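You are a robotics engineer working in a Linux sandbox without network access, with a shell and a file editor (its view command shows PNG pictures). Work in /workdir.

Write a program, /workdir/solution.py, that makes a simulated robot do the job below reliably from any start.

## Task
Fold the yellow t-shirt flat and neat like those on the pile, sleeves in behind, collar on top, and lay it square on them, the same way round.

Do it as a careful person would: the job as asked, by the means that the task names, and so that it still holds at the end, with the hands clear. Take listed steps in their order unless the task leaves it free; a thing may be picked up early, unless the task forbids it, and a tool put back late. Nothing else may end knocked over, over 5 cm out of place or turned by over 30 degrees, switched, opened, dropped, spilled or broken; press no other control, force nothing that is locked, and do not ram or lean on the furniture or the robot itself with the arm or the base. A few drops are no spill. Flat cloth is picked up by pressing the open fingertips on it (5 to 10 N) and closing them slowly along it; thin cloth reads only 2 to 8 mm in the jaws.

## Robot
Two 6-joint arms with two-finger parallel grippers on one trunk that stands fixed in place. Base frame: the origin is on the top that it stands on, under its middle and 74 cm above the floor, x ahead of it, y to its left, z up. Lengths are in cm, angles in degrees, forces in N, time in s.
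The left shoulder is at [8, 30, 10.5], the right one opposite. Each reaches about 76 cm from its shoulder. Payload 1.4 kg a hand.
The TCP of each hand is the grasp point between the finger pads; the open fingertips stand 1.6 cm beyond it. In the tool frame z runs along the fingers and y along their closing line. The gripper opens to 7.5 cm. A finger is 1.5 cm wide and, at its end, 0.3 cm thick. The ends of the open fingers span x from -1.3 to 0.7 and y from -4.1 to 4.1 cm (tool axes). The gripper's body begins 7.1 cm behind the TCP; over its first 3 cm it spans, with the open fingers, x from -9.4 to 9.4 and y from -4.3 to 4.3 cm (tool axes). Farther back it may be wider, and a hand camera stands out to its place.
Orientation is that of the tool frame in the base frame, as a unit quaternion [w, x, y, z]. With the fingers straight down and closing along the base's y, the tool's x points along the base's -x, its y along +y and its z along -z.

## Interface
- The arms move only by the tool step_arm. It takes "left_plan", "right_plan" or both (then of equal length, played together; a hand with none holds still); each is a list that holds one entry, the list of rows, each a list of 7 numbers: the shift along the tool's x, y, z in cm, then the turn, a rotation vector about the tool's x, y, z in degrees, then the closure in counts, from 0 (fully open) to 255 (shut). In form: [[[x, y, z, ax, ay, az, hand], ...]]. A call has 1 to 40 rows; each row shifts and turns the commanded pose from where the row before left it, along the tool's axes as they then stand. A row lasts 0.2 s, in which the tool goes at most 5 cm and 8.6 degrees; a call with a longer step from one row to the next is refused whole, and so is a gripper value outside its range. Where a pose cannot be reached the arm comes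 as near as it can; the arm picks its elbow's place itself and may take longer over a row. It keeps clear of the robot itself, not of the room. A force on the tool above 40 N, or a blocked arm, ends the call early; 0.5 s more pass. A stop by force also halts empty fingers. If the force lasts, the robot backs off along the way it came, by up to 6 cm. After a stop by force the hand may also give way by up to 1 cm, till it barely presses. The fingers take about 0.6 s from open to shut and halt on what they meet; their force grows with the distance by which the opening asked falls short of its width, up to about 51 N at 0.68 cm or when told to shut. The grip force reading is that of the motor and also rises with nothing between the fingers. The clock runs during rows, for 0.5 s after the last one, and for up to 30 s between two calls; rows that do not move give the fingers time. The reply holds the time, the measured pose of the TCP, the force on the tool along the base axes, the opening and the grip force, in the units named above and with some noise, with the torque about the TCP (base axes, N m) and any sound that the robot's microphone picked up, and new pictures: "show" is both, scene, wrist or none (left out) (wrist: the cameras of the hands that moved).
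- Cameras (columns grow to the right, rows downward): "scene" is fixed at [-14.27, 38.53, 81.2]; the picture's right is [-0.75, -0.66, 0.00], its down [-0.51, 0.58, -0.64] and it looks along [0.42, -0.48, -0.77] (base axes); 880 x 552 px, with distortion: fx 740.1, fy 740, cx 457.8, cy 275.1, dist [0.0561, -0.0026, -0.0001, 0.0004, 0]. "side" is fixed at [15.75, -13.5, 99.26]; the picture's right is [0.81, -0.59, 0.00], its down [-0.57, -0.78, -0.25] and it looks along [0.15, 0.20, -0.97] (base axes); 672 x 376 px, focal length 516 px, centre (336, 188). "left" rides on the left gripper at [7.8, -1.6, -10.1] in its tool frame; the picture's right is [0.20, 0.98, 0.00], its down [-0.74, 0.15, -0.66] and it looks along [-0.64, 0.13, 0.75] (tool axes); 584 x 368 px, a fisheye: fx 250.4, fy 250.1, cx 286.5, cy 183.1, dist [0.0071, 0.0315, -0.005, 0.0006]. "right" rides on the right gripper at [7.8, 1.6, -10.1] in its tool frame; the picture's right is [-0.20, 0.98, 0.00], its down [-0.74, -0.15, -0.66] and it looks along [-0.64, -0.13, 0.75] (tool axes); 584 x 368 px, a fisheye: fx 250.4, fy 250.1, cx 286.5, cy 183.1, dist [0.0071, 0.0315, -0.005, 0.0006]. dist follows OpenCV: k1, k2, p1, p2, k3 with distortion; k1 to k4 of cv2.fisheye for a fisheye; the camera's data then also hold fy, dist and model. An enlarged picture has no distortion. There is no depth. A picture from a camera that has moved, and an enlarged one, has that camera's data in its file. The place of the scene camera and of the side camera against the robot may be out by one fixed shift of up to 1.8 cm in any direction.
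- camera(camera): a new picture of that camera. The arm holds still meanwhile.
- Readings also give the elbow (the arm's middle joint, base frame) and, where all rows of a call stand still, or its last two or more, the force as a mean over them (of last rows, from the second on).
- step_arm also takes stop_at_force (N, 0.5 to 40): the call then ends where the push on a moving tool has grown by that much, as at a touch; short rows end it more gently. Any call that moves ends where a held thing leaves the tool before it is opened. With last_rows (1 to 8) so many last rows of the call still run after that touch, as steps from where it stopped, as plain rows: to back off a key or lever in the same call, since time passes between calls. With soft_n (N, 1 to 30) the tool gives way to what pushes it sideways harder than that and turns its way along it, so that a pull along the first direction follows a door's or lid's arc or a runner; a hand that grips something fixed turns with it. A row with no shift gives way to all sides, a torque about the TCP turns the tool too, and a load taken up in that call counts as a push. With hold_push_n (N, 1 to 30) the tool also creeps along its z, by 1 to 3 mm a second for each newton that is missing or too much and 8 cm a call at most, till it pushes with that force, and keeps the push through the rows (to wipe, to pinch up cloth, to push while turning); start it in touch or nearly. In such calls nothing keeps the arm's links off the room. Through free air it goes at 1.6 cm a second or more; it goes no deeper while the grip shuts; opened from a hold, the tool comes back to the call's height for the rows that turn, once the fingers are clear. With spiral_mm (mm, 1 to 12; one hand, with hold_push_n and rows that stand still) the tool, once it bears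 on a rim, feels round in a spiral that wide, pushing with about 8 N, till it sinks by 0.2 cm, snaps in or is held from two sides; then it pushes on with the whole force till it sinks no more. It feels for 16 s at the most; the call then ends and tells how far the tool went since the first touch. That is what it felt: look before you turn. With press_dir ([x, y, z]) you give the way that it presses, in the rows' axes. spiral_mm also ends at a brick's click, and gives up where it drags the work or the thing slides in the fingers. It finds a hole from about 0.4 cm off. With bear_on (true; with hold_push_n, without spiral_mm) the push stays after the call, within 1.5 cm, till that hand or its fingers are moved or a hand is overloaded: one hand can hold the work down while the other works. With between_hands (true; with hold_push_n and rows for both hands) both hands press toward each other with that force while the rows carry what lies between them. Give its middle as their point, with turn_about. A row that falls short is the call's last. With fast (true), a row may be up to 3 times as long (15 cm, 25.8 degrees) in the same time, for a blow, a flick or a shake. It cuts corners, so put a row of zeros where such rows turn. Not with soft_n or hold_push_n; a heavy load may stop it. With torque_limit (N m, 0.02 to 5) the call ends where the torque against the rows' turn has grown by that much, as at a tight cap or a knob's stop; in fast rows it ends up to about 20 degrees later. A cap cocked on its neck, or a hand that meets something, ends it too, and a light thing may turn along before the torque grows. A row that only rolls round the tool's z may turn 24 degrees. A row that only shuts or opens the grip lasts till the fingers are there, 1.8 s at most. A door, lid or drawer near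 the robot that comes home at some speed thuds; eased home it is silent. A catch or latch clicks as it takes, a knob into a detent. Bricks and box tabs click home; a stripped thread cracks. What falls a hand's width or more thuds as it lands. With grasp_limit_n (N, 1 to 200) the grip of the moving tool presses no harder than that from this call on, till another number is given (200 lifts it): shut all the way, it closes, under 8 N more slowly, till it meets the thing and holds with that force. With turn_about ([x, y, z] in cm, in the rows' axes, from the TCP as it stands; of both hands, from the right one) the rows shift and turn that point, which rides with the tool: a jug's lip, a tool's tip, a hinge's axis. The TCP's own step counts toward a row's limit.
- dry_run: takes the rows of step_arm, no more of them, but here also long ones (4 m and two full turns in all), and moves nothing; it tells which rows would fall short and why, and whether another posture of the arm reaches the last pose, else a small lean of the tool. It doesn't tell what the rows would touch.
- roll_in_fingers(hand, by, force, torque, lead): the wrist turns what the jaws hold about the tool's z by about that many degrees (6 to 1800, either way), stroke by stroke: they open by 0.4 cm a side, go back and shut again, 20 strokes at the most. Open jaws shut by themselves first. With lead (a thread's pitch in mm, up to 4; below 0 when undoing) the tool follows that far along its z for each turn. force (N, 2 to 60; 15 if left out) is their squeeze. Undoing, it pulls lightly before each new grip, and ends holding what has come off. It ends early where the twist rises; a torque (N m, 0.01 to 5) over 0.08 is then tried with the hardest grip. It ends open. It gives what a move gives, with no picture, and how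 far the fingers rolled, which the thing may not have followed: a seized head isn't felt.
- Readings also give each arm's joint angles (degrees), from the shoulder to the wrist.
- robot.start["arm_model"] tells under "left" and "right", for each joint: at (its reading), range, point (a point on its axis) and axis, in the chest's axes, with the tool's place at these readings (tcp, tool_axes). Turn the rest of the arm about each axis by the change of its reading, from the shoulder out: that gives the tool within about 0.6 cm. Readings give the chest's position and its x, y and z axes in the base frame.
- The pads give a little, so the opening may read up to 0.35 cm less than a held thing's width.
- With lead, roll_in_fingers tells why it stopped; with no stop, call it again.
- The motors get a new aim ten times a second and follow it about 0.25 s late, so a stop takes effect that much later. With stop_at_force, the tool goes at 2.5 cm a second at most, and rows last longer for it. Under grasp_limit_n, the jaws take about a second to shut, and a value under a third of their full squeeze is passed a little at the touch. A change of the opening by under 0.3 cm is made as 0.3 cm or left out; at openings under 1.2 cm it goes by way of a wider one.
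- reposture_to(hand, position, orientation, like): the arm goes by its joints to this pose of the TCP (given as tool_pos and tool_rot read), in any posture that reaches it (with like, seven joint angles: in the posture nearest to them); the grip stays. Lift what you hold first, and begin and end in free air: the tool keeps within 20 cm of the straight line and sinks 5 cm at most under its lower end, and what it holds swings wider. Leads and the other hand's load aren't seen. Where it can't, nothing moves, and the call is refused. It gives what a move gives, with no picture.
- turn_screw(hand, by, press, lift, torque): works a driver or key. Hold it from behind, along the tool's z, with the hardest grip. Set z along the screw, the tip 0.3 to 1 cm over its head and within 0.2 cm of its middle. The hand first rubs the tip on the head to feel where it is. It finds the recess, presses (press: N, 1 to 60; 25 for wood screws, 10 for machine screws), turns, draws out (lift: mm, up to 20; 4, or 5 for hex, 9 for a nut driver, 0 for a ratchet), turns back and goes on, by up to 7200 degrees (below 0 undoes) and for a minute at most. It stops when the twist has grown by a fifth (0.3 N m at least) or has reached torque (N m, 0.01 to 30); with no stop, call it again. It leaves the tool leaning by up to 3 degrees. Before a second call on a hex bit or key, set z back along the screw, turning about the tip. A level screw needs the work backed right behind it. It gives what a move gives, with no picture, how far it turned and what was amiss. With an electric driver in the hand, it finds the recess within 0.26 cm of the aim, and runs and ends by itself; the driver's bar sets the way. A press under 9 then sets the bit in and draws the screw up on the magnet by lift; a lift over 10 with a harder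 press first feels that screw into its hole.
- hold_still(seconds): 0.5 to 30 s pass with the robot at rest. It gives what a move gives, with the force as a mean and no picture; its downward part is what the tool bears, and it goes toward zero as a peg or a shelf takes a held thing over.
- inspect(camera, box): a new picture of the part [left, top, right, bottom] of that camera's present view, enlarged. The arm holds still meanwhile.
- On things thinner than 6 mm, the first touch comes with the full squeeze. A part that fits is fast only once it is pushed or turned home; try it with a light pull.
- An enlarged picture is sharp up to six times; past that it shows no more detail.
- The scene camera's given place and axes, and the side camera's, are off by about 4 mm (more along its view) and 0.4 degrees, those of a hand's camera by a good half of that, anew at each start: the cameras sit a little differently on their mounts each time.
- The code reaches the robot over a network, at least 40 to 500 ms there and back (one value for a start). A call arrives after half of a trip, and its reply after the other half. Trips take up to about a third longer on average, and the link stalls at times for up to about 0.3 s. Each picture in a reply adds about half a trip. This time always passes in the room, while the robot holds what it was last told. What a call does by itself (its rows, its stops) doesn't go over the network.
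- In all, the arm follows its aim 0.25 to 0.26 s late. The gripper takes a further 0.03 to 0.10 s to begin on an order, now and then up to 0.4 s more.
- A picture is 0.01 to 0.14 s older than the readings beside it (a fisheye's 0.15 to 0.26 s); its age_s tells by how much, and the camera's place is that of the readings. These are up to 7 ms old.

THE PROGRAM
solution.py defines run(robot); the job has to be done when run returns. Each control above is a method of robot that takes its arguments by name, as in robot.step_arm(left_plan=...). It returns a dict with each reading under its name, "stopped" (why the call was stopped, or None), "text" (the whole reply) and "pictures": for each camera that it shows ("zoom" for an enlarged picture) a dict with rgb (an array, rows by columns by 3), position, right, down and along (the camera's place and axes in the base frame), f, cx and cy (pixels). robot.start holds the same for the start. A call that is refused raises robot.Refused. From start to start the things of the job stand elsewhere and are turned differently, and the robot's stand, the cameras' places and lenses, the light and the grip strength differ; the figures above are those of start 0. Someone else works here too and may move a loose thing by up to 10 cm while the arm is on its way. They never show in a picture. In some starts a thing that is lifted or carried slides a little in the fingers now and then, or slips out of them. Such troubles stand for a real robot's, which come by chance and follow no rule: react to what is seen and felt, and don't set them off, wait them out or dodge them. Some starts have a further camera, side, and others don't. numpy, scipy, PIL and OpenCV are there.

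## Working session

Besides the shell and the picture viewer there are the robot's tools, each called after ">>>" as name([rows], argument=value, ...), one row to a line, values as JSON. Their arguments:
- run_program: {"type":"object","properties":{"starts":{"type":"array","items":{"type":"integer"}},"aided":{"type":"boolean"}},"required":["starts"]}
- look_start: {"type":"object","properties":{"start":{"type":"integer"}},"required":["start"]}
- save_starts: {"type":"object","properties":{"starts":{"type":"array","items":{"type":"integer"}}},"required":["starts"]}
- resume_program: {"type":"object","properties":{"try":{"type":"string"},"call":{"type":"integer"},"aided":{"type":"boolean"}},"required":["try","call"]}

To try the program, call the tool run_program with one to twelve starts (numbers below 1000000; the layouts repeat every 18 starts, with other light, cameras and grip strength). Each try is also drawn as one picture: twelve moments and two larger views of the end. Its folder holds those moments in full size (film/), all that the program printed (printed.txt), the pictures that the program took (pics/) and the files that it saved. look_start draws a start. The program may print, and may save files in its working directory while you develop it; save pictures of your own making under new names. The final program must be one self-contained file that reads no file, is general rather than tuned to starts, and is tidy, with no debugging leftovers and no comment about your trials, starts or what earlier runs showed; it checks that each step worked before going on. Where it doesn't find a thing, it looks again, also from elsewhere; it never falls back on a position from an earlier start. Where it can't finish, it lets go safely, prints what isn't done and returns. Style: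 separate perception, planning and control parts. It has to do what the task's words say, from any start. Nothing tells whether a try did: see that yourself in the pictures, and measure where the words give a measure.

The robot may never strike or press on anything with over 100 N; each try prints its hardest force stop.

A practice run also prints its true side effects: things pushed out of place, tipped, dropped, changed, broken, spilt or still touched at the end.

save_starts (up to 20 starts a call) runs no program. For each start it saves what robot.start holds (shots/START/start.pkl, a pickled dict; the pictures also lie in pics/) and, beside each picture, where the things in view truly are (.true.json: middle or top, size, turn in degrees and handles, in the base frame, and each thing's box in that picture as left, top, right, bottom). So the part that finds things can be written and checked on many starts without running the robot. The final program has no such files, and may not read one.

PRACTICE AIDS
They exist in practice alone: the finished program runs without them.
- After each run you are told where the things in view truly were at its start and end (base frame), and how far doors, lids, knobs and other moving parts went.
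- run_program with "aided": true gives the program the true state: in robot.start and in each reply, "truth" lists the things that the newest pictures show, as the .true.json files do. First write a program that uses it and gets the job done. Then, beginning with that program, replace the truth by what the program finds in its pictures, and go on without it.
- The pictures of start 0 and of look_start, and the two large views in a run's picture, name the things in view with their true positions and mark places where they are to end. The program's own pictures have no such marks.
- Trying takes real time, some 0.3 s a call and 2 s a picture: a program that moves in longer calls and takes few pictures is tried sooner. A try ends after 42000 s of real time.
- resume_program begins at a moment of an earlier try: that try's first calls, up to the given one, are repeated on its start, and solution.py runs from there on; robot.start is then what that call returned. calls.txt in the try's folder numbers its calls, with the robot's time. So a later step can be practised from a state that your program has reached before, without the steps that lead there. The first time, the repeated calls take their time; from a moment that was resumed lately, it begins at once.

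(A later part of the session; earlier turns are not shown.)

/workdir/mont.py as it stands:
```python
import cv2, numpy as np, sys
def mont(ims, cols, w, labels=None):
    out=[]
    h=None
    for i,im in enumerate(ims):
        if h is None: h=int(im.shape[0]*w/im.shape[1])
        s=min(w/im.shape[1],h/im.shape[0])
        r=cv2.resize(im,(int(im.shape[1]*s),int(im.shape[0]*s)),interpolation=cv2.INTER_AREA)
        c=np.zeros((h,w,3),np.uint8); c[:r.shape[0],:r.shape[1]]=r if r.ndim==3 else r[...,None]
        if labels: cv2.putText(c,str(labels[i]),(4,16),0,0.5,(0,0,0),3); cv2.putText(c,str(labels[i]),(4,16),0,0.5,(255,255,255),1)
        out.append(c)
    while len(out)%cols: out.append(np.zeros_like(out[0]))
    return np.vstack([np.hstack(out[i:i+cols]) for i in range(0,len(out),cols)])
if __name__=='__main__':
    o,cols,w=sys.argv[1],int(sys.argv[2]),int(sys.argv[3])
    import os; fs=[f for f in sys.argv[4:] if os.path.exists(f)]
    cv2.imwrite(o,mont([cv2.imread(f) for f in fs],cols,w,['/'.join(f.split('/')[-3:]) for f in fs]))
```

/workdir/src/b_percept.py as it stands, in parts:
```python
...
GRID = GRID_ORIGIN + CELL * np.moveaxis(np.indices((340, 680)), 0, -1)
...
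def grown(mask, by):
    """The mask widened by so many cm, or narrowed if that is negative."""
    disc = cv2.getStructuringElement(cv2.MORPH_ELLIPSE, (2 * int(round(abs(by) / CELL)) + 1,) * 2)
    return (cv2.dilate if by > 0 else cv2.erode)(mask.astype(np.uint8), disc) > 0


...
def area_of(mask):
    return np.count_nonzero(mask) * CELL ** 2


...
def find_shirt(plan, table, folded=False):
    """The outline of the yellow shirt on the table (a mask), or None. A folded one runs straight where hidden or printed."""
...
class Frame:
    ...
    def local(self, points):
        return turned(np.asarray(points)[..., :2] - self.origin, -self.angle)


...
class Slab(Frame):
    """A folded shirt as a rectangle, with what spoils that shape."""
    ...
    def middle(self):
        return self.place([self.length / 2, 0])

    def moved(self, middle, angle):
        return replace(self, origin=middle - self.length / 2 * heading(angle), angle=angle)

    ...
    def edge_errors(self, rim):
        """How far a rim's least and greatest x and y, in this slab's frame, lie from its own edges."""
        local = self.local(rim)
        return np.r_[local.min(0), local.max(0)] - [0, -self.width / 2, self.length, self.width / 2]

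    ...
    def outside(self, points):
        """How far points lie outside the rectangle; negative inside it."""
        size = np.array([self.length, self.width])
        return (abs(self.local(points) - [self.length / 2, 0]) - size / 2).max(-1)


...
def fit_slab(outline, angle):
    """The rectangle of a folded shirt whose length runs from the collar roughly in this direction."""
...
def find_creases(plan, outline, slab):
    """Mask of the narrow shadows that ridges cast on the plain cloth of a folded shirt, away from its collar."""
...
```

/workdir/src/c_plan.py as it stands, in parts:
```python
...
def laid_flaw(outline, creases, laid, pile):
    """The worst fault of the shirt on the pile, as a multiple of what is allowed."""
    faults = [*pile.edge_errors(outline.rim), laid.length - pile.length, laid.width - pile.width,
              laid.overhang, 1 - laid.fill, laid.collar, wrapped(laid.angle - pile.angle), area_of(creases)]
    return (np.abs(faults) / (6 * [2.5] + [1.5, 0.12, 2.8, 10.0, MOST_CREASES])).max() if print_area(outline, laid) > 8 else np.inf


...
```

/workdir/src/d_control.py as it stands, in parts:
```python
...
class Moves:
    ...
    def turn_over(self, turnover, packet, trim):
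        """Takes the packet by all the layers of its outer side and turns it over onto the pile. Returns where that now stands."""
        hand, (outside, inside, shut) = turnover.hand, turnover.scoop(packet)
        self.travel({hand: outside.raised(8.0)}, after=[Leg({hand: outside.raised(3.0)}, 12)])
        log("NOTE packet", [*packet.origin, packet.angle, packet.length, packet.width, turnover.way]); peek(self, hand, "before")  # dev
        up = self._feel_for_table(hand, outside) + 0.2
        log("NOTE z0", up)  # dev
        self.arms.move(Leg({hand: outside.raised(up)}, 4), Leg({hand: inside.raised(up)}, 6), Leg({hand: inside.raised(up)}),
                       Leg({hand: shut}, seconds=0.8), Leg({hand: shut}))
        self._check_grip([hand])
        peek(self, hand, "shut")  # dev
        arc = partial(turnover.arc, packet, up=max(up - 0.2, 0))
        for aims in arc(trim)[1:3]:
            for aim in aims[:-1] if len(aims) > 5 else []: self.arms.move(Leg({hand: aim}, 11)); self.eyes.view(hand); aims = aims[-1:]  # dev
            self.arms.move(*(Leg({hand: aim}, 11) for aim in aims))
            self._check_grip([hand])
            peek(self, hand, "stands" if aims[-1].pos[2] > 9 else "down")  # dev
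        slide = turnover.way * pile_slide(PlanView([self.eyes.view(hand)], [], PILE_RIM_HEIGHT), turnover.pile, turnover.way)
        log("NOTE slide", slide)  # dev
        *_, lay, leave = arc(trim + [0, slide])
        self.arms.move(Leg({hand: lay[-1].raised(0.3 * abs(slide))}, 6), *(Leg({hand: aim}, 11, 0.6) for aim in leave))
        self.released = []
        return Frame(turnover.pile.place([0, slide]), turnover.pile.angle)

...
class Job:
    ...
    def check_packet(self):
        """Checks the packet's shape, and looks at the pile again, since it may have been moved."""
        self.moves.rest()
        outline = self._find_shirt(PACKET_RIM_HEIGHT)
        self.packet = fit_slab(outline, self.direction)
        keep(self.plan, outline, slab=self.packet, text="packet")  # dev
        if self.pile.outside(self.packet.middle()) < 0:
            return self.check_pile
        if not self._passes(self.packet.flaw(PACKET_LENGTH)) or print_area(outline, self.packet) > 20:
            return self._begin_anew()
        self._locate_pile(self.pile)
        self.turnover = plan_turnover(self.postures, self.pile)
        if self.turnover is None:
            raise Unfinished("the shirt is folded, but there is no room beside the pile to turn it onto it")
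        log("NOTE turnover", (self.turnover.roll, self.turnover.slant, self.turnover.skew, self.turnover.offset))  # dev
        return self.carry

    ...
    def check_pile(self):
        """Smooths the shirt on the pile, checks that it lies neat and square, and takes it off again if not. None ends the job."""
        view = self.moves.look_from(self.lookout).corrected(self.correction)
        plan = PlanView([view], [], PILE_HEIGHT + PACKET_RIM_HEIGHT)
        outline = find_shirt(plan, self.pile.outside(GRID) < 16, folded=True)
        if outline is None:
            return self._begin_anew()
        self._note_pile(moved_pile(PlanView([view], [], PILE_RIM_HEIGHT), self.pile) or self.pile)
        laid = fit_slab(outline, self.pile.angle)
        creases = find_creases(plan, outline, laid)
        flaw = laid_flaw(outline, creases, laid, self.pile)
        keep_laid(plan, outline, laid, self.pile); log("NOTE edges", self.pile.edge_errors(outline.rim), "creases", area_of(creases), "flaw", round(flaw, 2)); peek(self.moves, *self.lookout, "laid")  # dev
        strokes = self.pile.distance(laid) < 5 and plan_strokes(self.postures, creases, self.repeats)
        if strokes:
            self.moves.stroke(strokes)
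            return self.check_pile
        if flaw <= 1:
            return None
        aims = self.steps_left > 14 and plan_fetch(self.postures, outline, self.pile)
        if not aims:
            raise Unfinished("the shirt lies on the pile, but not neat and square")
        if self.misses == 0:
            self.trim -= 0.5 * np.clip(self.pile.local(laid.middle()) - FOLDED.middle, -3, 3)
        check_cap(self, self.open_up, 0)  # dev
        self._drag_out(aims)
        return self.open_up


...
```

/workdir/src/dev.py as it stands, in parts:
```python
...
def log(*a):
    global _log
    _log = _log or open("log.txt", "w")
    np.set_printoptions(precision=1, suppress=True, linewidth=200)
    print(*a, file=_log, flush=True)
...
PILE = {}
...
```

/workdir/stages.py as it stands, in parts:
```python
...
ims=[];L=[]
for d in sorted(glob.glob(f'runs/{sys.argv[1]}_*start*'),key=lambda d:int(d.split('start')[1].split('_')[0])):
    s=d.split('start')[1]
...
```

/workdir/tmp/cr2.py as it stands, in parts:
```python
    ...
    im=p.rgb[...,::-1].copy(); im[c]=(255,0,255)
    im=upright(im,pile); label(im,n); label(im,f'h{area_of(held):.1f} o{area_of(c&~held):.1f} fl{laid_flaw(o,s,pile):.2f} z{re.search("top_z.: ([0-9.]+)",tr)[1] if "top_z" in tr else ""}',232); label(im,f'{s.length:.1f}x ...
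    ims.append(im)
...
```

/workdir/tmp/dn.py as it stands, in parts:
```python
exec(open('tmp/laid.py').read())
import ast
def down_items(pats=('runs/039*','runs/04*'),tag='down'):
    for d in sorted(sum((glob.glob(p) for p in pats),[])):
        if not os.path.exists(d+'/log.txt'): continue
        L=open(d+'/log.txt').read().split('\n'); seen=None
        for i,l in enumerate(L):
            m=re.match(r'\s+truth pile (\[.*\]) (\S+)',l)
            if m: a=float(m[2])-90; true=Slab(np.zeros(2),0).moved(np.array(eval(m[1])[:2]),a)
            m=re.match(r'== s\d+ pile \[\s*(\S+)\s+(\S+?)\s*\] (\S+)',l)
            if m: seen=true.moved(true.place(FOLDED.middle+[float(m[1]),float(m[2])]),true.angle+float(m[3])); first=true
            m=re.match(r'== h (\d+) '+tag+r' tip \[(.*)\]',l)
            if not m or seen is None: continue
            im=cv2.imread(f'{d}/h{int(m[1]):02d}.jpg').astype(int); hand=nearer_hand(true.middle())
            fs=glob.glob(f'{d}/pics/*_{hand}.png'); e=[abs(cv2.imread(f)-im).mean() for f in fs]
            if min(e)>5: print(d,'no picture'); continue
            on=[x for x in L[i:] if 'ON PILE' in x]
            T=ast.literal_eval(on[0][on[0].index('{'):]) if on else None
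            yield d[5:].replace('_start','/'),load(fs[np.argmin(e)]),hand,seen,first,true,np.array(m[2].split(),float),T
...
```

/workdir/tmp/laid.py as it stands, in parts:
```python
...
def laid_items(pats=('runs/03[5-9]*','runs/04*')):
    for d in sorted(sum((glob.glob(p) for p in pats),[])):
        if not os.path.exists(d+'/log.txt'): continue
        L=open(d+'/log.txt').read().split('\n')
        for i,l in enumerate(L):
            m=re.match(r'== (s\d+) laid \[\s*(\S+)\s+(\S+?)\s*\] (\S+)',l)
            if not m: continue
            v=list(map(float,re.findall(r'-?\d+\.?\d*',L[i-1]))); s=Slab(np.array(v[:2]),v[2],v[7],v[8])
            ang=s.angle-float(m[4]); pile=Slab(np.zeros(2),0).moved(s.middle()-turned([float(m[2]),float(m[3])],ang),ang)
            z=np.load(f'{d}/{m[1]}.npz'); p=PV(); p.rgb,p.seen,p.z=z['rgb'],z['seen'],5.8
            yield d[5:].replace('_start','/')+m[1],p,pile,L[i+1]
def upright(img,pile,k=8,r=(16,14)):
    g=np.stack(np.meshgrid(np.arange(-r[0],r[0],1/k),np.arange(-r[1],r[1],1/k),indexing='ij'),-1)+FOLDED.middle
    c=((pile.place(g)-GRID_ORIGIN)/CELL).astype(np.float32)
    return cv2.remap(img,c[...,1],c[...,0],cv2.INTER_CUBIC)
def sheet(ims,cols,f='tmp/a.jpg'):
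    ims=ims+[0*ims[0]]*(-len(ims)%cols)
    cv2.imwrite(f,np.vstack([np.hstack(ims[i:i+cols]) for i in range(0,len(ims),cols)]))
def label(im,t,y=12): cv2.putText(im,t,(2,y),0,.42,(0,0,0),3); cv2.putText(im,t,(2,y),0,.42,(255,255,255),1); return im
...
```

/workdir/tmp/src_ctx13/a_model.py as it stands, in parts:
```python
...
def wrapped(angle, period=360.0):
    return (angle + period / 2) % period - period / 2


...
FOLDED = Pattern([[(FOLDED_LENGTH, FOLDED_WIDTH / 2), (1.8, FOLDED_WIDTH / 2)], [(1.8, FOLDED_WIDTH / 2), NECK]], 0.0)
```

```bash
cd /workdir; cat > tmp/res.py <<'EOF'
exec(open('tmp/laid.py').read())
import ast
ims=[]
for d in sorted(glob.glob(f'runs/{sys.argv[1]}_*')):
    L=open(d+'/log.txt').read().split('\n'); print('##',d,open(d+'/printed.txt').read().strip() if os.path.exists(d+'/printed.txt') else '')
    first=None; on=False
    for i,l in enumerate(L):
        m=re.match(r'\s+truth pile (\[.*\]) (\S+)',l)
        if m:
            pile=Slab(np.zeros(2),0).moved(np.array(eval(m[1])[:2]),float(m[2])-90)
            if first: print('   PILE',first.local(pile.middle())-FOLDED.middle,wrapped(pile.angle-first.angle))
            first=first or pile
        if re.search(r'slab.* packet',l) or l.startswith(('NOTE turnover','NOTE slide','NOTE edges')) or on and l.startswith('TROUBLE'): print('  ',l.strip()[:130].replace('np.float64',''))
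        m=re.match(r'== h \d+ (stands|down|shut) tip \[(.*)\] (\S+)',l)
        if m:
            on=True; t=[x for x in L[:i] if x.startswith('      truth [')][-1]; P=np.array(eval(t[12:t.index(' neck')])+[eval(t[t.index('neck')+5:t.index(' open')])])
            tip=np.array(m[2].split(),float); print('  ',m[1],np.r_[first.local(tip),tip[2]],m[3],*np.c_[first.local(P),P[:,2]])
        if 'ON PILE' in l and ' laid ' in L[i-1]:
            T=ast.literal_eval(l[l.index('{'):]); own=np.array(ast.literal_eval(l[11:l.index('{')]))
            print('   TRUE edges',pile.edge_errors(np.array(T['corners'])),'centre',pile.local(np.array(T['centre']))-FOLDED.middle,'neck',own[4],'hem',own[0],own[1],'top',T['top_z'])
for n,p,pile,tr in laid_items((f'runs/{sys.argv[1]}_*',)):
    o=find_shirt(p,pile.outside(GRID)<16,folded=True); s=fit_slab(o,pile.angle)
    c=find_creases(p,o,s); way=-(1 if pile.local([32,0])[1]>0 else -1)
    held=c&(way*pile.local(GRID)[...,1]>-1)
    im=p.rgb[...,::-1].copy(); im[c&~grown(c,-0.25)]=(255,0,255)
    im=upright(im,pile); label(im,n); label(im,f'h{area_of(held):.1f} o{area_of(c&~held):.1f} fl{laid_flaw(o,c,s,pile):.2f} z{re.search("top_z.: ([0-9.]+)",tr)[1] if "top_z" in tr else ""}',232); label(im,f'{s.length:.1f}x{s.width:.1f} t{s.taper:.1f} s{s.skew:.1f} o{s.overhang:.1f} f{s.fill*100:.0f}',250); label(im,f'c{s.collar:.1f} a{wrapped(s.angle-pile.angle):.0f} {pile.edge_errors(o.rim)}'.replace('  ',' '),26)
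    ims.append(im)
sheet(ims,8)
EOF
python tmp/res.py 043
```

```text
## runs/043_start121 Not done: cap.
   slab [ 34.6 -22.7] 109.6 packet 20.7x19.7 tp-0.1 sk0.1 ov0.4 f0.94 c-1.2
   NOTE turnover (1, 30, 30, (0.0))
   shut [ 11.2 -24.6   2.6] 0.88 [  1.9 -16.6   1.7] [  3.2 -24.2   1. ] [  9.3 -17.1   1. ] [ 10.2 -24.    0.4] [  2.3 -21.1   0.2]
   stands [ 10.7 -11.7  11. ] 0.87 [  1.8 -14.3   2.7] [  2.7 -12.    9.6] [  9.3 -14.1   2.8] [  9.8 -12.7   9.3] [  2.1 -13.9   5.9]
   PILE [-0.1  0.1] 0.0
   down [10.5  5.2  5.8] 0.83 [ 2.2 -3.3  4.7] [3.4 4.7 5.8] [10.1 -2.4  4.9] [10.5  4.   6.1] [2.7 0.6 4.8]
   NOTE slide 0.0
   TRUE edges [ 2.8  1.5 -0.4  1.9] centre [1.4 1.4] neck [2.7 0.8] hem [ 2.2 -3.3] [3.3 5.2] top 9.3
   NOTE edges [0.2 0.1 0.1 2.6] creases 23.125 flaw 2.1
   TRUE edges [ 2.8  1.5 -0.4  2.1] centre [1.3 1.5] neck [2.7 0.9] hem [ 2.2 -3.3] [3.4 5.3] top 8.8
   NOTE edges [0.5 0.3 0.2 2.9] creases 8.25 flaw 1.17
   TRUE edges [ 2.8  1.5 -0.4  2.2] centre [1.3 1.6] neck [2.7 0.9] hem [ 2.2 -3.2] [3.4 5.3] top 8.6
   NOTE edges [0.6 0.4 0.2 2.9] creases 6.4375 flaw 1.17
## runs/043_start122 
   slab [ 35.8 -22.3] 112.1 packet 21.4x18.5 tp-0.5 sk-0.2 ov0.2 f0.96 c-0.2
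   NOTE turnover (1, 45, 10, (0.0))
   shut [ 12.8 -24.5   2.4] 0.91 [  4.9 -17.    1.5] [  5.5 -23.5   0.4] [ 11.1 -17.1   1. ] [ 12.2 -25.    2. ] [  3.6 -22.2   0.2]
   stands [ 11.9 -12.4  10.7] 0.86 [  4.6 -14.    2.5] [  4.9 -12.7   8. ] [ 11.  -13.6   2.3] [ 11.4 -12.3  10.6] [  3.  -13.4   6.1]
   PILE [-0.2  1.7] -1.0
   down [11.   3.   6.9] 0.86 [ 3.5 -5.2  4.3] [3.6 2.2 5.1] [ 9.6 -3.9  5.1] [10.2  3.8  6. ] [ 1.8 -0.2  4.4]
   NOTE slide 1.0541276108379622
   TRUE edges [ 2.9 -0.4 -0.1 -0.1] centre [1.7 0.2] neck [ 2.  -0.4] hem [ 3.6 -5.7] [3.8 2.3] top 8.8
   NOTE edges [ 0.1 -0.2  0.6  1.5] creases 17.1875 flaw 1.56
   TRUE edges [ 2.9 -0.3 -0.1  0.2] centre [1.7 0.2] neck [ 2.  -0.3] hem [ 3.6 -5.7] [3.8 2.3] top 8.2
   NOTE edges [ 0.2 -0.2  0.7  1.7] creases 6.0625 flaw 0.68
## runs/043_start130 Not done: cap.
   slab [35.8 22.2] -110.7 packet 21.5x18.7 tp-0.9 sk-0.1 ov0.3 f0.96 c0.4
   NOTE turnover (1, 45, 0, (3.0))
   shut [ 13.2 -23.    2.1] 0.84 [  4.6 -15.8   0.4] [  5.1 -22.6   1.8] [ 11.9 -14.3   0.7] [ 11.6 -22.6   2.6] [  3.9 -17.9   0.2]
   stands [  9.8 -11.9  10.6] 0.81 [  2.4 -14.3   2.5] [  2.4 -12.4   9.7] [  9.8 -13.7   1.8] [  8.6 -12.1  11. ] [  1.4 -14.1   4. ]
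   down [10.2  5.   6.2] 0.81 [ 2.3 -1.8  4.8] [2.9 4.9 5.5] [ 9.5 -3.3  5.5] [9.4 4.8 6.6] [ 1.6 -0.6  4.6]
   NOTE slide 0.0
   TRUE edges [ 1.7  1.1 -1.1  1.6] centre [1.1 0.6] neck [ 1.6 -0.6] hem [ 2.3 -1.8] [3.4 6.2] top 8.6
   NOTE edges [-0.2 -0.   0.3  1.9] creases 5.0 flaw 0.75
   TRUE edges [ 1.7  1.1 -1.1  1.6] centre [1.1 0.6] neck [ 1.6 -0.6] hem [ 2.3 -1.8] [3.4 6.2] top 8.6
   NOTE edges [-0.1 -0.   0.4  1.9] creases 0.6875 flaw 1.06
## runs/043_start133 Not done: cap.
   slab [ 36.3 -24.4] 106.9 packet 22.0x19.7 tp-0.6 sk-0.5 ov0.3 f0.94 c0.2
   NOTE turnover (1, 45, 0, (16.5))
   shut [ 29.2 -23.7   2.1] 0.78 [ 20.6 -12.1   1.8] [ 21.7 -23.    1.5] [ 27.7 -14.7   1.1] [ 28.8 -21.3   0.8] [ 19.3 -19.2   0.2]
   PILE [-0.1  0. ] -1.0
   stands [ 9.2 -8.8 12.6] 0.74 [  7.3 -10.3   1. ] [ 1.9 -9.8 10.2] [  9.8 -10.7   4.8] [ 8.5 -9.7  8.7] [  4.4 -12.5   3.3]
   down [9.7 4.8 6.2] 0.74 [ 5.7 -9.   4.2] [2.3 2.9 4.8] [ 9.3 -4.2  5.4] [8.8 0.9 5.5] [ 3.1 -4.5  4.3]
   NOTE slide 0.0
   TRUE edges [ 1.8 -1.9  0.  -1.1] centre [ 0.9 -0.5] neck [ 3.3 -4.3] hem [ 6.  -9.1] [2.3 3.2] top 11.7
   NOTE edges [-0.5 -2.9 -0.5  0.6] creases 36.625 flaw inf
   TRUE edges [ 1.7 -0.4 -0.1  0.1] centre [ 1.2 -0.1] neck [ 3.3 -4.2] hem [ 6.  -9.1] [2.4 3.4] top 9.7
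   NOTE edges [-0.6 -3.  -0.4  0.6] creases 27.375 flaw 2.49
   TRUE edges [ 1.8 -0.3 -0.1  0.3] centre [1.2 0. ] neck [ 3.4 -4.2] hem [ 6.  -9.1] [2.4 3.4] top 9.1
   NOTE edges [-0.7 -3.  -0.4  0.9] creases 18.875 flaw 1.72
   TRUE edges [ 1.7 -2.1  1.   1.2] centre [1.3 1. ] neck [ 2.9 -1.9] hem [ 6. -9.] [2.3 3.5] top 8.6
   NOTE edges [-0.6 -2.6  0.6  2.2] creases 3.6875 flaw 1.83
## runs/043_start135 Not done: cap.
   slab [ 36.  -23.3] 110.5 packet 21.8x18.5 tp0.7 sk-0.6 ov0.3 f0.95 c0.2
   NOTE turnover (-1, 45, 0, (-19.5))
   shut [ -7.3 -24.7   2.2] 0.86 [-15.5 -14.7   3.5] [-15.4 -23.    1.7] [ -8.4 -15.2   1.2] [ -8.7 -24.3   1.7] [-18.5 -19.5   0.4]
   stands [ 13.7 -11.6  12.9] 0.81 [  4.1 -13.9   2.1] [  5.2 -11.6  10. ] [ 11.1 -11.4   3.8] [ 11.6 -12.2  11.8] [  2.6 -15.2   4.5]
   PILE [-0.1  2. ] 4.0
   down [11.8  3.6  6.4] 0.81 [ 4.1 -9.2  2.6] [3.5 1.4 5. ] [10.9 -6.1  5.4] [9.9 2.8 5.6] [ 0.5 -4.6  4.3]
   NOTE slide 3.0
   PILE [-0.1  3.1] 4.0
   TRUE edges [-0.1 -1.7 -2.  -1.5] centre [ 0.7 -2.3] neck [ 0.4 -4.3] hem [  3.8 -10.2] [3.6 1.6] top 10.3
   NOTE edges [-1.5 -3.5 -0.4 -1. ] creases 17.5 flaw 1.59
   TRUE edges [ 0.  -1.4 -1.2 -1.5] centre [ 0.9 -2.1] neck [ 0.5 -4. ] hem [  3.8 -10.2] [3.6 1.6] top 8.1
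   NOTE edges [-1.4 -3.3 -0.7 -1.1] creases 6.375 flaw 1.34
   TRUE edges [ 0.  -1.3 -1.1 -1.5] centre [ 0.9 -2. ] neck [ 0.5 -3.8] hem [  3.8 -10.2] [3.6 1.6] top 7.8
   NOTE edges [-1.5 -3.2 -0.9 -1.2] creases 4.4375 flaw 1.28
## runs/043_start151 
   slab [ 36.3 -22.3] 113.5 packet 21.4x19.3 tp-3.2 sk-1.6 ov1.1 f0.93 c-0.6
   slab [36.1 22.2] -112.9 packet 21.9x19.5 tp-1.1 sk-0.3 ov0.2 f0.95 c1.0
   NOTE turnover (1, 45, 0, (16.5))
   shut [ 29.  -23.3   2.3] 0.82 [ 21.6 -12.5   1.8] [ 21.1 -23.4   1.5] [ 26.2 -16.5   0.5] [ 28.2 -22.9   2.8] [ 19.2 -17.5   0.2]
   PILE [-0.5  0.4] -5.0
   PILE [-1.6  2. ] -19.0
   PILE [-1.6  2.1] -20.0
   stands [ 8.9 -8.6 10.4] 0.76 [10.  -9.3  1.2] [  2.5 -11.5   8.1] [ 7.4 -9.2  4.2] [ 7.9 -9.  10.1] [ 10.6 -11.7   3.7]
   down [9.4 4.9 6.5] 0.74 [ 6.1 -7.6  4.2] [1.6 3.4 5.2] [ 7.2 -1.8  5.4] [8.5 4.5 6.1] [ 1.9 -5.1  4.1]
   NOTE slide 3.0
   TRUE edges [ 0.8 -1.9  0.4  1.8] centre [1.3 1.3] neck [ 4.4 -6.6] hem [ 8.8 -8.2] [1.7 2.1] top 11.9
   NOTE edges [-0.8 -2.2 -0.9  1.6] creases 25.0 flaw 2.27
   TRUE edges [ 0.6 -0.9  0.   4.3] centre [1.2 2.1] neck [ 4.  -5.6] hem [ 8.8 -8.2] [1.6 2.3] top 9.2
   NOTE edges [ 0.2 -1.7 -0.6  1.2] creases 9.5 flaw 0.86
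## runs/043_start153 Not done: cap.
   slab [ 35.4 -24.5] 102.6 packet 22.3x19.2 tp1.6 sk-0.9 ov0.3 f0.94 c-0.4
   NOTE turnover (-1, 45, 10, (-18.0))
   shut [ -6.3 -24.8   2.2] 0.94 [-15.4 -16.7   2.2] [-13.9 -25.    2.8] [ -7.8 -17.6   1.4] [ -6.7 -25.    2.4] [-17.1 -23.3   0.2]
   stands [ 13.9 -11.1  10.6] 0.91 [  2.9 -13.1   2. ] [  5.7 -10.9  10.4] [ 11.6 -12.8   3.5] [ 12.8 -11.2  10.4] [  3.5 -11.8   5.1]
   down [11.9  4.1  6.7] 0.91 [ 2.  -5.4  4.6] [4.  4.4 6.6] [10.1 -2.9  4.8] [11.1  4.   6.5] [1.2 0.7 4.3]
   NOTE slide 0.0
   TRUE edges [ 1.9  0.9 -0.2  1.9] centre [0.9 1.5] neck [0.9 1.3] hem [ 2.  -5.2] [3.9 5.9] top 8.3
   NOTE edges [-1.2  0.2  0.9  1.9] creases 12.625 flaw 1.15
   TRUE edges [-1.   1.   0.1  0.4] centre [1.  1.7] neck [0.9 1.7] hem [ 2.  -5.1] [4. 6.] top 7.7
   NOTE edges [-1.5  0.4  0.6  1.7] creases 2.1875 flaw 1.17
## runs/043_start169 Not done: cap.
   slab [ 34.8 -23.1] 109.7 packet 21.4x19.6 tp-0.5 sk-0.6 ov0.4 f0.94 c0.0
   NOTE turnover (1, 45, 0, (16.5))
   shut [ 29.1 -22.9   2.2] 0.78 [ 20.  -12.6   2.5] [ 21.5 -22.8   1.4] [ 28.  -14.1   1. ] [ 27.9 -21.1   0.8] [ 19.8 -18.9   0.2]
   stands [ 9.5 -8.8 11.1] 0.76 [  7.5 -10.7   1.6] [  2.3 -11.    9.2] [11.  -9.5  4.4] [ 8.7 -9.5  7.9] [  6.5 -12.9   3.7]
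   down [10.1  5.2  6.2] 0.73 [ 5.1 -7.7  4.9] [2.3 3.8 5.7] [10.3 -3.4  4.7] [9.4 1.5 5.4] [ 4.2 -3.2  4.8]
   NOTE slide 0.0
   TRUE edges [ 2.2 -0.8  0.6  1. ] centre [1.4 0.2] neck [ 4.3 -3.3] hem [ 5.1 -7.7] [2.3 4.3] top 8.8
   NOTE edges [-0.1 -2.6  1.6  1.7] creases 29.1875 flaw 2.65
   TRUE edges [ 2.2 -0.8  0.9  1.5] centre [1.5 0.5] neck [ 4.2 -3.1] hem [ 5.1 -7.6] [2.3 4.3] top 8.0
   NOTE edges [-0.2 -2.7  1.7  2.2] creases 10.9375 flaw 1.31
   TRUE edges [ 2.2 -0.8  0.8  1.5] centre [1.5 0.6] neck [ 3.7 -2.6] hem [ 5.  -7.4] [2.3 4.3] top 7.9
   NOTE edges [-0.3 -2.7  1.7  2.3] creases 3.75 flaw 1.25
## runs/043_start171 
   slab [ 35.4 -22.8] 110.6 packet 22.6x18.4 tp0.1 sk-1.3 ov0.4 f0.95 c0.0
   NOTE turnover (-1, 45, 10, (-18.0))
   shut [ -5.8 -24.2   2.2] 0.9 [-13.6 -14.2   2.1] [-12.8 -23.4   2.3] [ -8.2 -15.3   1. ] [ -7.4 -24.1   2.1] [-16.8 -19.9   0.2]
   stands [ 13.5 -11.1  11.6] 0.85 [  5.1 -11.6   1.3] [  6.2 -10.6  10.5] [ 11.  -13.    3.5] [ 11.4 -11.4  10.9] [  3.  -12.2   4.2]
   down [11.7  4.   6.7] 0.85 [ 3.8 -7.9  5.1] [4.4 3.7 5.6] [ 9.5 -4.1  4.8] [9.7 3.8 6.1] [ 0.4 -1.9  4.3]
   NOTE slide 0.0
   TRUE edges [ 1.5  0.2 -0.4 -1.6] centre [1. 0.] neck [ 0.4 -1.4] hem [ 3.8 -7.8] [4.6 4.5] top 8.7
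   NOTE edges [-1.8 -1.2  0.6  0.7] creases 18.8125 flaw 1.71
   TRUE edges [ 1.5  0.2 -0.2 -1.3] centre [1.  0.1] neck [ 0.4 -1.4] hem [ 3.8 -7.8] [4.6 4.5] top 8.6
   NOTE edges [-1.8 -1.2  0.6  0.8] creases 1.875 flaw 0.97
## runs/043_start187 
   slab [ 35.7 -23.7] 110.2 packet 20.2x19.0 tp0.5 sk0.2 ov0.4 f0.95 c-0.2
   NOTE turnover (1, 45, 0, (16.5))
   shut [ 29.2 -23.4   2.2] 0.95 [ 19.4 -16.6   1.2] [ 22.7 -22.5   2.8] [ 28.8 -16.6   1.6] [ 29.2 -22.4   2.1] [ 20.  -20.3   0.2]
   PILE [-0.1  0. ] -1.0
   PILE [-1.6  1.3] -22.0
   PILE [-1.7  1.3] -23.0
   PILE [-2.6  3.1] -46.0
   stands [ 9.4 -8.7 12.7] 0.91 [-1.2 -8.3  1.5] [ 2.9 -8.7 11.6] [ 7.7 -6.9  5.8] [ 9.2 -9.1 11.5] [ 1.8 -7.4  6.8]
   down [9.9 3.8 6.7] 0.87 [-0.2 -5.3  2.2] [3.4 3.6 5.4] [ 9.3 -3.   4.7] [9.8 3.  5.6] [ 1.6 -0.8  5.3]
   NOTE slide 3.0
   TRUE edges [ 0.8 -2.7  3.7  4.3] centre [2.1 1.9] neck [ 6.6 -5.8] hem [  9.4 -10.7] [ 4.3 -0.8] top 9.1
   NOTE edges [-0.6 -2.2 -0.7  1.2] creases 22.8125 flaw 2.07
   TRUE edges [ 0.8 -2.7  3.7  4.4] centre [2.1 2.1] neck [ 6.5 -5.7] hem [  9.4 -10.7] [ 4.3 -0.8] top 7.7
   NOTE edges [-0.6 -1.7 -1.   1.1] creases 5.625 flaw 0.72
## runs/043_start205 Not done: cap.
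   slab [ 35.1 -23.3] 111.1 packet 21.7x18.9 tp-1.9 sk-1.9 ov0.7 f0.95 c-0.2
   NOTE turnover (1, 45, 0, (16.5))
   shut [ 28.9 -23.7   2.2] 0.78 [ 20.8 -15.8   1.4] [ 23.6 -21.6   2.7] [ 27.2 -14.5   1. ] [ 26.6 -21.9   1.5] [ 18.6 -19.2   0.2]
   PILE [-0.5  0.2] -5.0
   PILE [-0.8  0.4] -8.0
   stands [ 9.2 -8.3 10.4] 0.74 [  5.6 -10.9   3. ] [ 4.  -8.2  8.2] [ 11.6 -11.    4.9] [ 7.1 -9.3  7.8] [  4.7 -10.1   1.7]
   down [10.   4.2  6.5] 0.74 [ 4.6 -5.3  4.3] [4.5 2.7 4.9] [10.7 -4.8  5.2] [8.  1.7 5.1] [ 3.1 -4.4  4.4]
   NOTE slide 1.1437435580105695
   TRUE edges [ 1.1 -0.4  2.5  1.6] centre [2.4 0.2] neck [ 3.5 -4.5] hem [ 6.  -5.8] [5.  2.8] top 9.2
   NOTE edges [-0.4 -2.6  0.9  0.5] creases 11.6875 flaw 1.06
   TRUE edges [ 1.1 -0.4  2.5  2.1] centre [2.4 0.3] neck [ 3.4 -4.4] hem [ 6.  -5.8] [4.9 2.9] top 8.7
   NOTE edges [-0.4 -2.5  1.   0.7] creases 11.1875 flaw 1.64
   TRUE edges [0.9 0.1 2.7 2.1] centre [2.4 0.5] neck [ 3.4 -3.8] hem [ 5.9 -5.6] [5. 3.] top 8.6
   NOTE edges [-0.3 -2.3  1.1  0.7] creases 6.625 flaw 1.57
## runs/043_start223 
   slab [ 35.4 -24. ] 110.8 packet 22.1x19.4 tp-0.2 sk-0.4 ov0.2 f0.94 c0.0
   NOTE turnover (1, 45, 0, (16.5))
   shut [ 29.1 -23.7   2.2] 0.88 [ 21.1 -13.8   1.8] [ 21.9 -23.3   1.9] [ 28.6 -15.9   1.4] [ 28.2 -22.4   1.9] [ 19.2 -20.1   0.3]
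   PILE [-0.   0.1] 0.0
   PILE [-0.   0.1] -1.0
   PILE [-1.6  1.7] -21.0
   PILE [-2.5  3.4] -39.0
   stands [ 9.5 -8.4 11.4] 0.84 [ 6.1 -9.9  1.9] [  2.5 -10.2   9.8] [ 9.  -7.9  4.6] [ 8.4 -8.9  9.6] [ 3.5 -9.4  3.1]
   down [10.3  4.8  6.6] 0.84 [ 5.3 -6.6  3.6] [2.8 4.8 5.4] [ 9.9 -2.2  4.7] [9.3 3.6 5.2] [ 2.1 -2.6  4.3]
   NOTE slide 3.0
   TRUE edges [ 0.4 -0.4  4.5  6.4] centre [2.9 3.2] neck [ 7.4 -6.2] hem [12.7 -8.2] [3.4 0.2] top 8.1
   NOTE edges [-0.1 -1.5  1.4  2.4] creases 22.75 flaw 2.07
   TRUE edges [ 0.4 -0.3  4.5  6.3] centre [2.8 3.3] neck [ 7.4 -5.9] hem [12.7 -8.2] [3.4 0.2] top 7.7
   NOTE edges [ 0.1 -1.4  1.5  2.5] creases 13.9375 flaw 1.27
   TRUE edges [ 0.4 -0.2  4.4  6.4] centre [2.9 3.4] neck [ 7.2 -5.6] hem [12.7 -8.2] [3.5 0.3] top 7.6
   NOTE edges [-0.  -1.2  1.4  2.3] creases 8.0625 flaw 0.92
```

View /workdir/tmp/a.jpg

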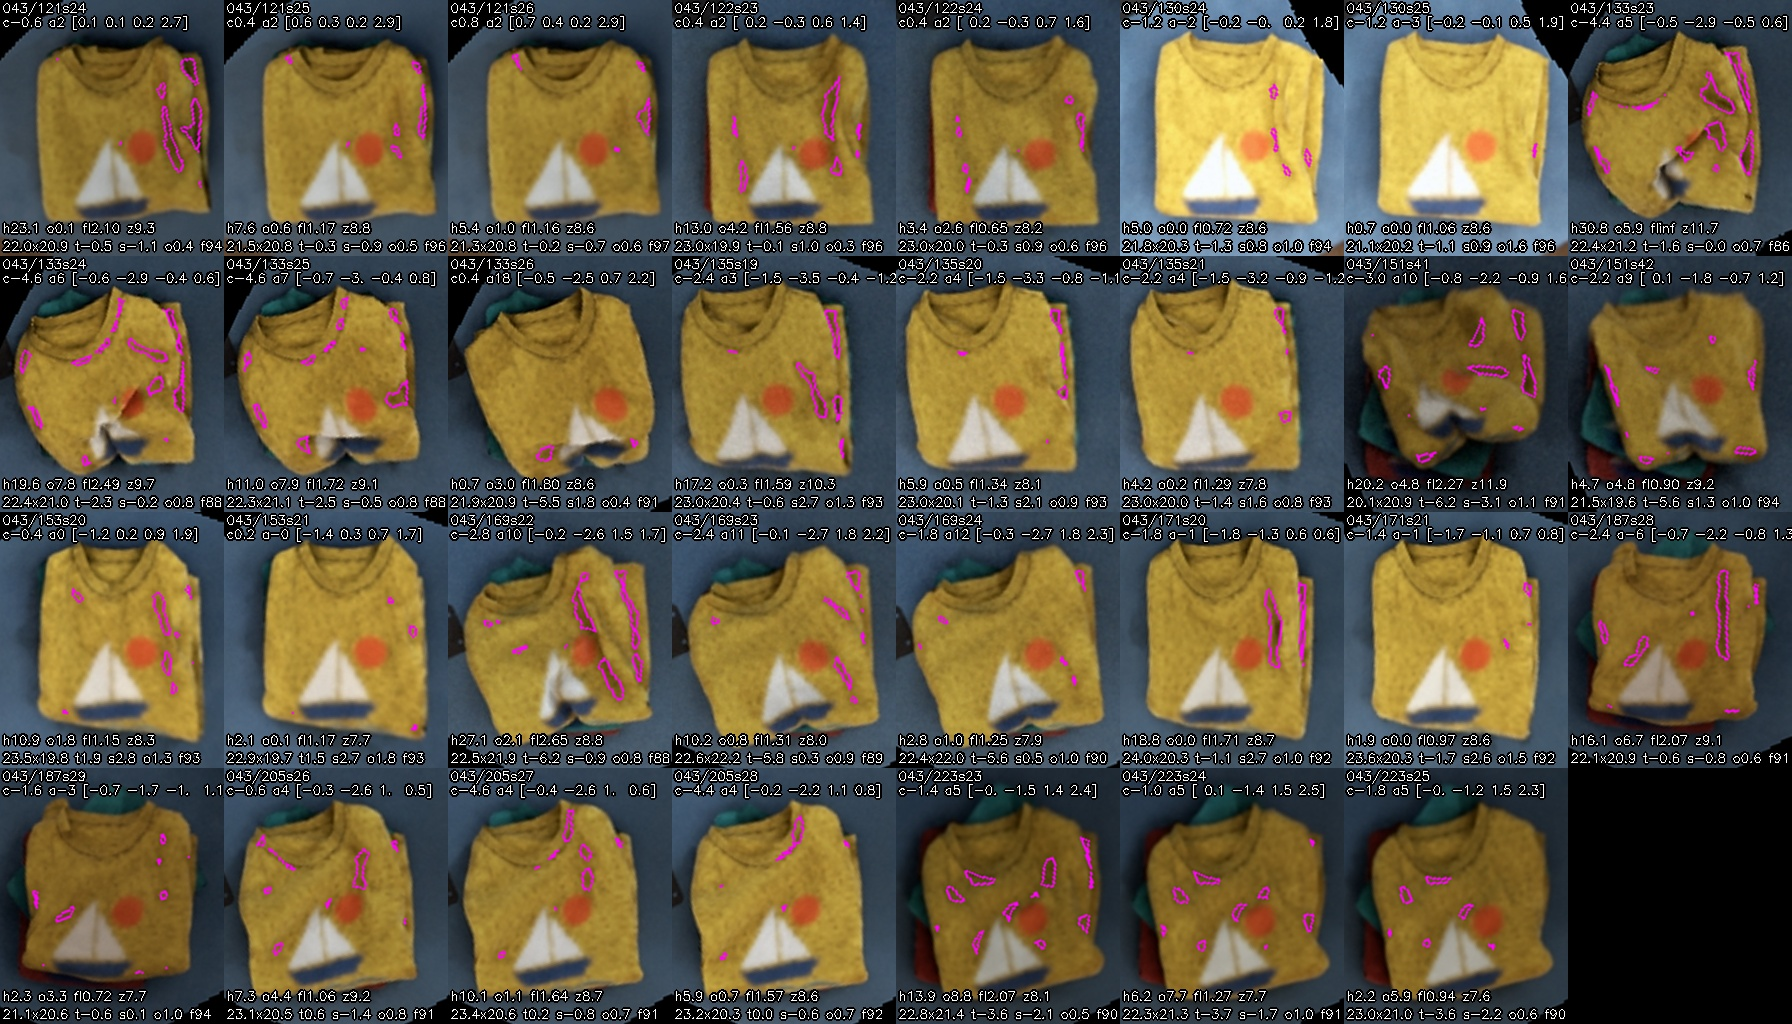

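```bash
cd /workdir && cat exp/hang.py; ls -d runs/02[0-9]* runs/03[0-8]* | tr '\n' ' '; ls runs/038_start47 runs/037_start47 runs/036_start47 | head -70 | tr '\n' ' '; ls runs/043_start169/pics | tail -32 | tr '\n' ' '
```

```text
_s = [0]
def snap(job, hand, tag, wait=0.0, cams=("scene", "side"), dz=-6):
    if wait: job.arms.move(Leg({hand: job.arms.aim[hand].raised(0.01)}, seconds=wait))
    ims = []
    for c in cams:
        if c in HANDS: im = job.arms.robot.camera(camera=c)["pictures"][c]["rgb"]
        else:
            v = View(job.arms.robot.start["pictures"][c]); p = job.arms.tip(hand) + [0, 0, dz]; p[2] = max(p[2], 3)
            u = v.project(p); r = 19 * v.focal[0] / ((p - v.pos) @ v.axes[2]); H, W = v.rgb.shape[:2]; r = min(r, H / 2 - 1)
            u = np.clip(u, r, [W - r - 1, H - r - 1])
            rep = job.arms.robot.inspect(camera=c, box=[int(u[0] - r), int(u[1] - r), int(u[0] + r), int(u[1] + r)]); log_truth(rep)
            im = rep["pictures"]["zoom"]["rgb"]
        ims.append(cv2.resize(im, (int(380 * im.shape[1] / im.shape[0]), 380), interpolation=cv2.INTER_AREA)[..., ::-1])
    im = np.hstack(ims).copy(); cv2.putText(im, tag, (6, 370), 0, .7, (0, 0, 255), 2)
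    _s[0] += 1; cv2.imwrite(f"h{_s[0]:02d}.jpg", im); log("== h", _s[0], tag, "tip", job.arms.tip(hand))
def packet_now(job, text="packet"):
    outline = job._find_shirt(PACKET_RIM_HEIGHT); packet = fit_slab(outline, job.direction)
    keep(job.plan, outline, slab=packet, text=text, box=around(packet.middle(), 20), k=3); return outline, packet
def grab(job, hand, quarter, packet, depth=6.5, up=0.38, slant=45.0):
    P = job.postures
    def aim(d, z, slant=slant, gap=0.0):
        ahead, u = gap / 2 * heading(slant)
        return along_middle(P, hand, quarter, packet, packet.length - d - ahead, z + u, slant, gap)
    out, ins, shut = aim(-3, 0, gap=7.5), aim(depth, 0, gap=7.5), aim(depth, 2)
    log("strain", P.strains(hand, [out, ins, shut], True))
    job.moves.travel({hand: out.raised(9.0)}, after=[Leg({hand: out.raised(3.5)}, 12)])
    if up is None: up = job.moves._feel_for_table(hand, out) + 0.2; log("up", up)
    job.arms.move(Leg({hand: out.raised(up)}, 4), Leg({hand: ins.raised(up)}, 6), Leg({hand: ins.raised(up)}), Leg({hand: shut}, seconds=0.8), Leg({hand: shut}))
    return aim
def e1(job):
    outline, packet = packet_now(job); hand = "left"; M = lambda a, v=14, s=0.2: job.arms.move(Leg({hand: a}, v, s))
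    aim = grab(job, hand, -90, packet)
    snap(job, hand, "shut")
    M(aim(9.5, 9, 22)); snap(job, hand, "lift1")
    M(aim(14.5, 15, 0)); snap(job, hand, "lift2")
    M(aim(18, 20, 0)); snap(job, hand, "lift3")
    M(aim(18, 22, 0)); snap(job, hand, "hang", 1.0)
    for s in (-30, -55, 0, 40):
        M(aim(18, 22, s), 14, 1.2); snap(job, hand, f"slant {s}", 0.6)
    raise Unfinished("exp")
Job.exp = e1
Moves.put_down = lambda self: None
def run(robot, _r=run):
    class Stop(BaseException): pass
    def stop(self): raise Stop
    Moves.put_down = stop
    try: _r(robot)
    except Stop: pass
FIRST, DIRECTION = "exp", 110.0
runs/020_start26 runs/021_start26 runs/022_start26 runs/023_start26 runs/024_start26 runs/025_start26 runs/026_start26 runs/027_start26 runs/028_start26 runs/029_start26 runs/030_start30 runs/030_start32 runs/030_start35 runs/030_start41 runs/031_start42 runs/031_start43 runs/031_start44 runs/031_start45 runs/031_start46 runs/031_start47 runs/031_start48 runs/031_start49 runs/031_start50 runs/031_start51 runs/031_start52 runs/031_start53 runs/032_start47 runs/033_start47 runs/034_start47 runs/035_start47 runs/036_start47 runs/037_start47 runs/038_start47 runs/036_start47: calls.txt film film.png h01.jpg h02.jpg h03.jpg h04.jpg h05.jpg log.txt pics printed.txt s01.jpg s01.npz s02.jpg s02.npz s03.jpg s03.npz s04.jpg s04.npz s05.jpg s05.npz s06.jpg s06.npz s07.jpg s07.npz s08.jpg s08.npz s09.jpg s09.npz solution.py  runs/037_start47: calls.txt film film.png h01.jpg h02.jpg h03.jpg h04.jpg h05.jpg h06.jpg h07.jpg h08.jpg log.txt pics printed.txt s01.jpg s01.npz s02.jpg s02.npz s03.jpg s03.npz s04.jpg s04.npz s05.jpg s05.npz solution.py  runs/038_start47: calls.txt film film.png h01.jpg h02.jpg h03.jpg h04.jpg h05.jpg log.txt pics 146_left.json 146_left.png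 148_left.json 148_left.png 150_left.json 150_left.png 152_left.json 152_left.png 154_left.json 154_left.png 156_left.json 156_left.png 159_left.json 159_left.png 161_left.json 161_left.png 163_left.json 163_left.png 164_left.json 164_left.png 167_left.json 167_left.png 168_left.json 168_left.png 172_left.json 172_left.png 173_left.json 173_left.png 177_left.json 177_left.png 178_left.json 178_left.png 
```

```bash
cd /workdir && for d in runs/03[2-8]_start47; do echo $d $(grep "== h" $d/log.txt | awk '{print $4}'); done; python mont.py tmp/a.jpg 3 620 $(ls runs/03[2-4]_start47/h0*.jpg | head -15); python mont.py tmp/b.jpg 3 584 runs/043_start169/pics/1{44,46,48,50,52,54,56,59,61}_left.png
```

```text
runs/032_start47
runs/033_start47 shut lift1 lift2 lift3 hang slant slant slant slant
runs/034_start47 dragged lift1 lift2 lift3 hang slant lay1 lay2 lay3
runs/035_start47 shut y y y y y y
runs/036_start47 shut y y y y
runs/037_start47 shut L touch hang above y y y
runs/038_start47 shut down drag drag drag
```

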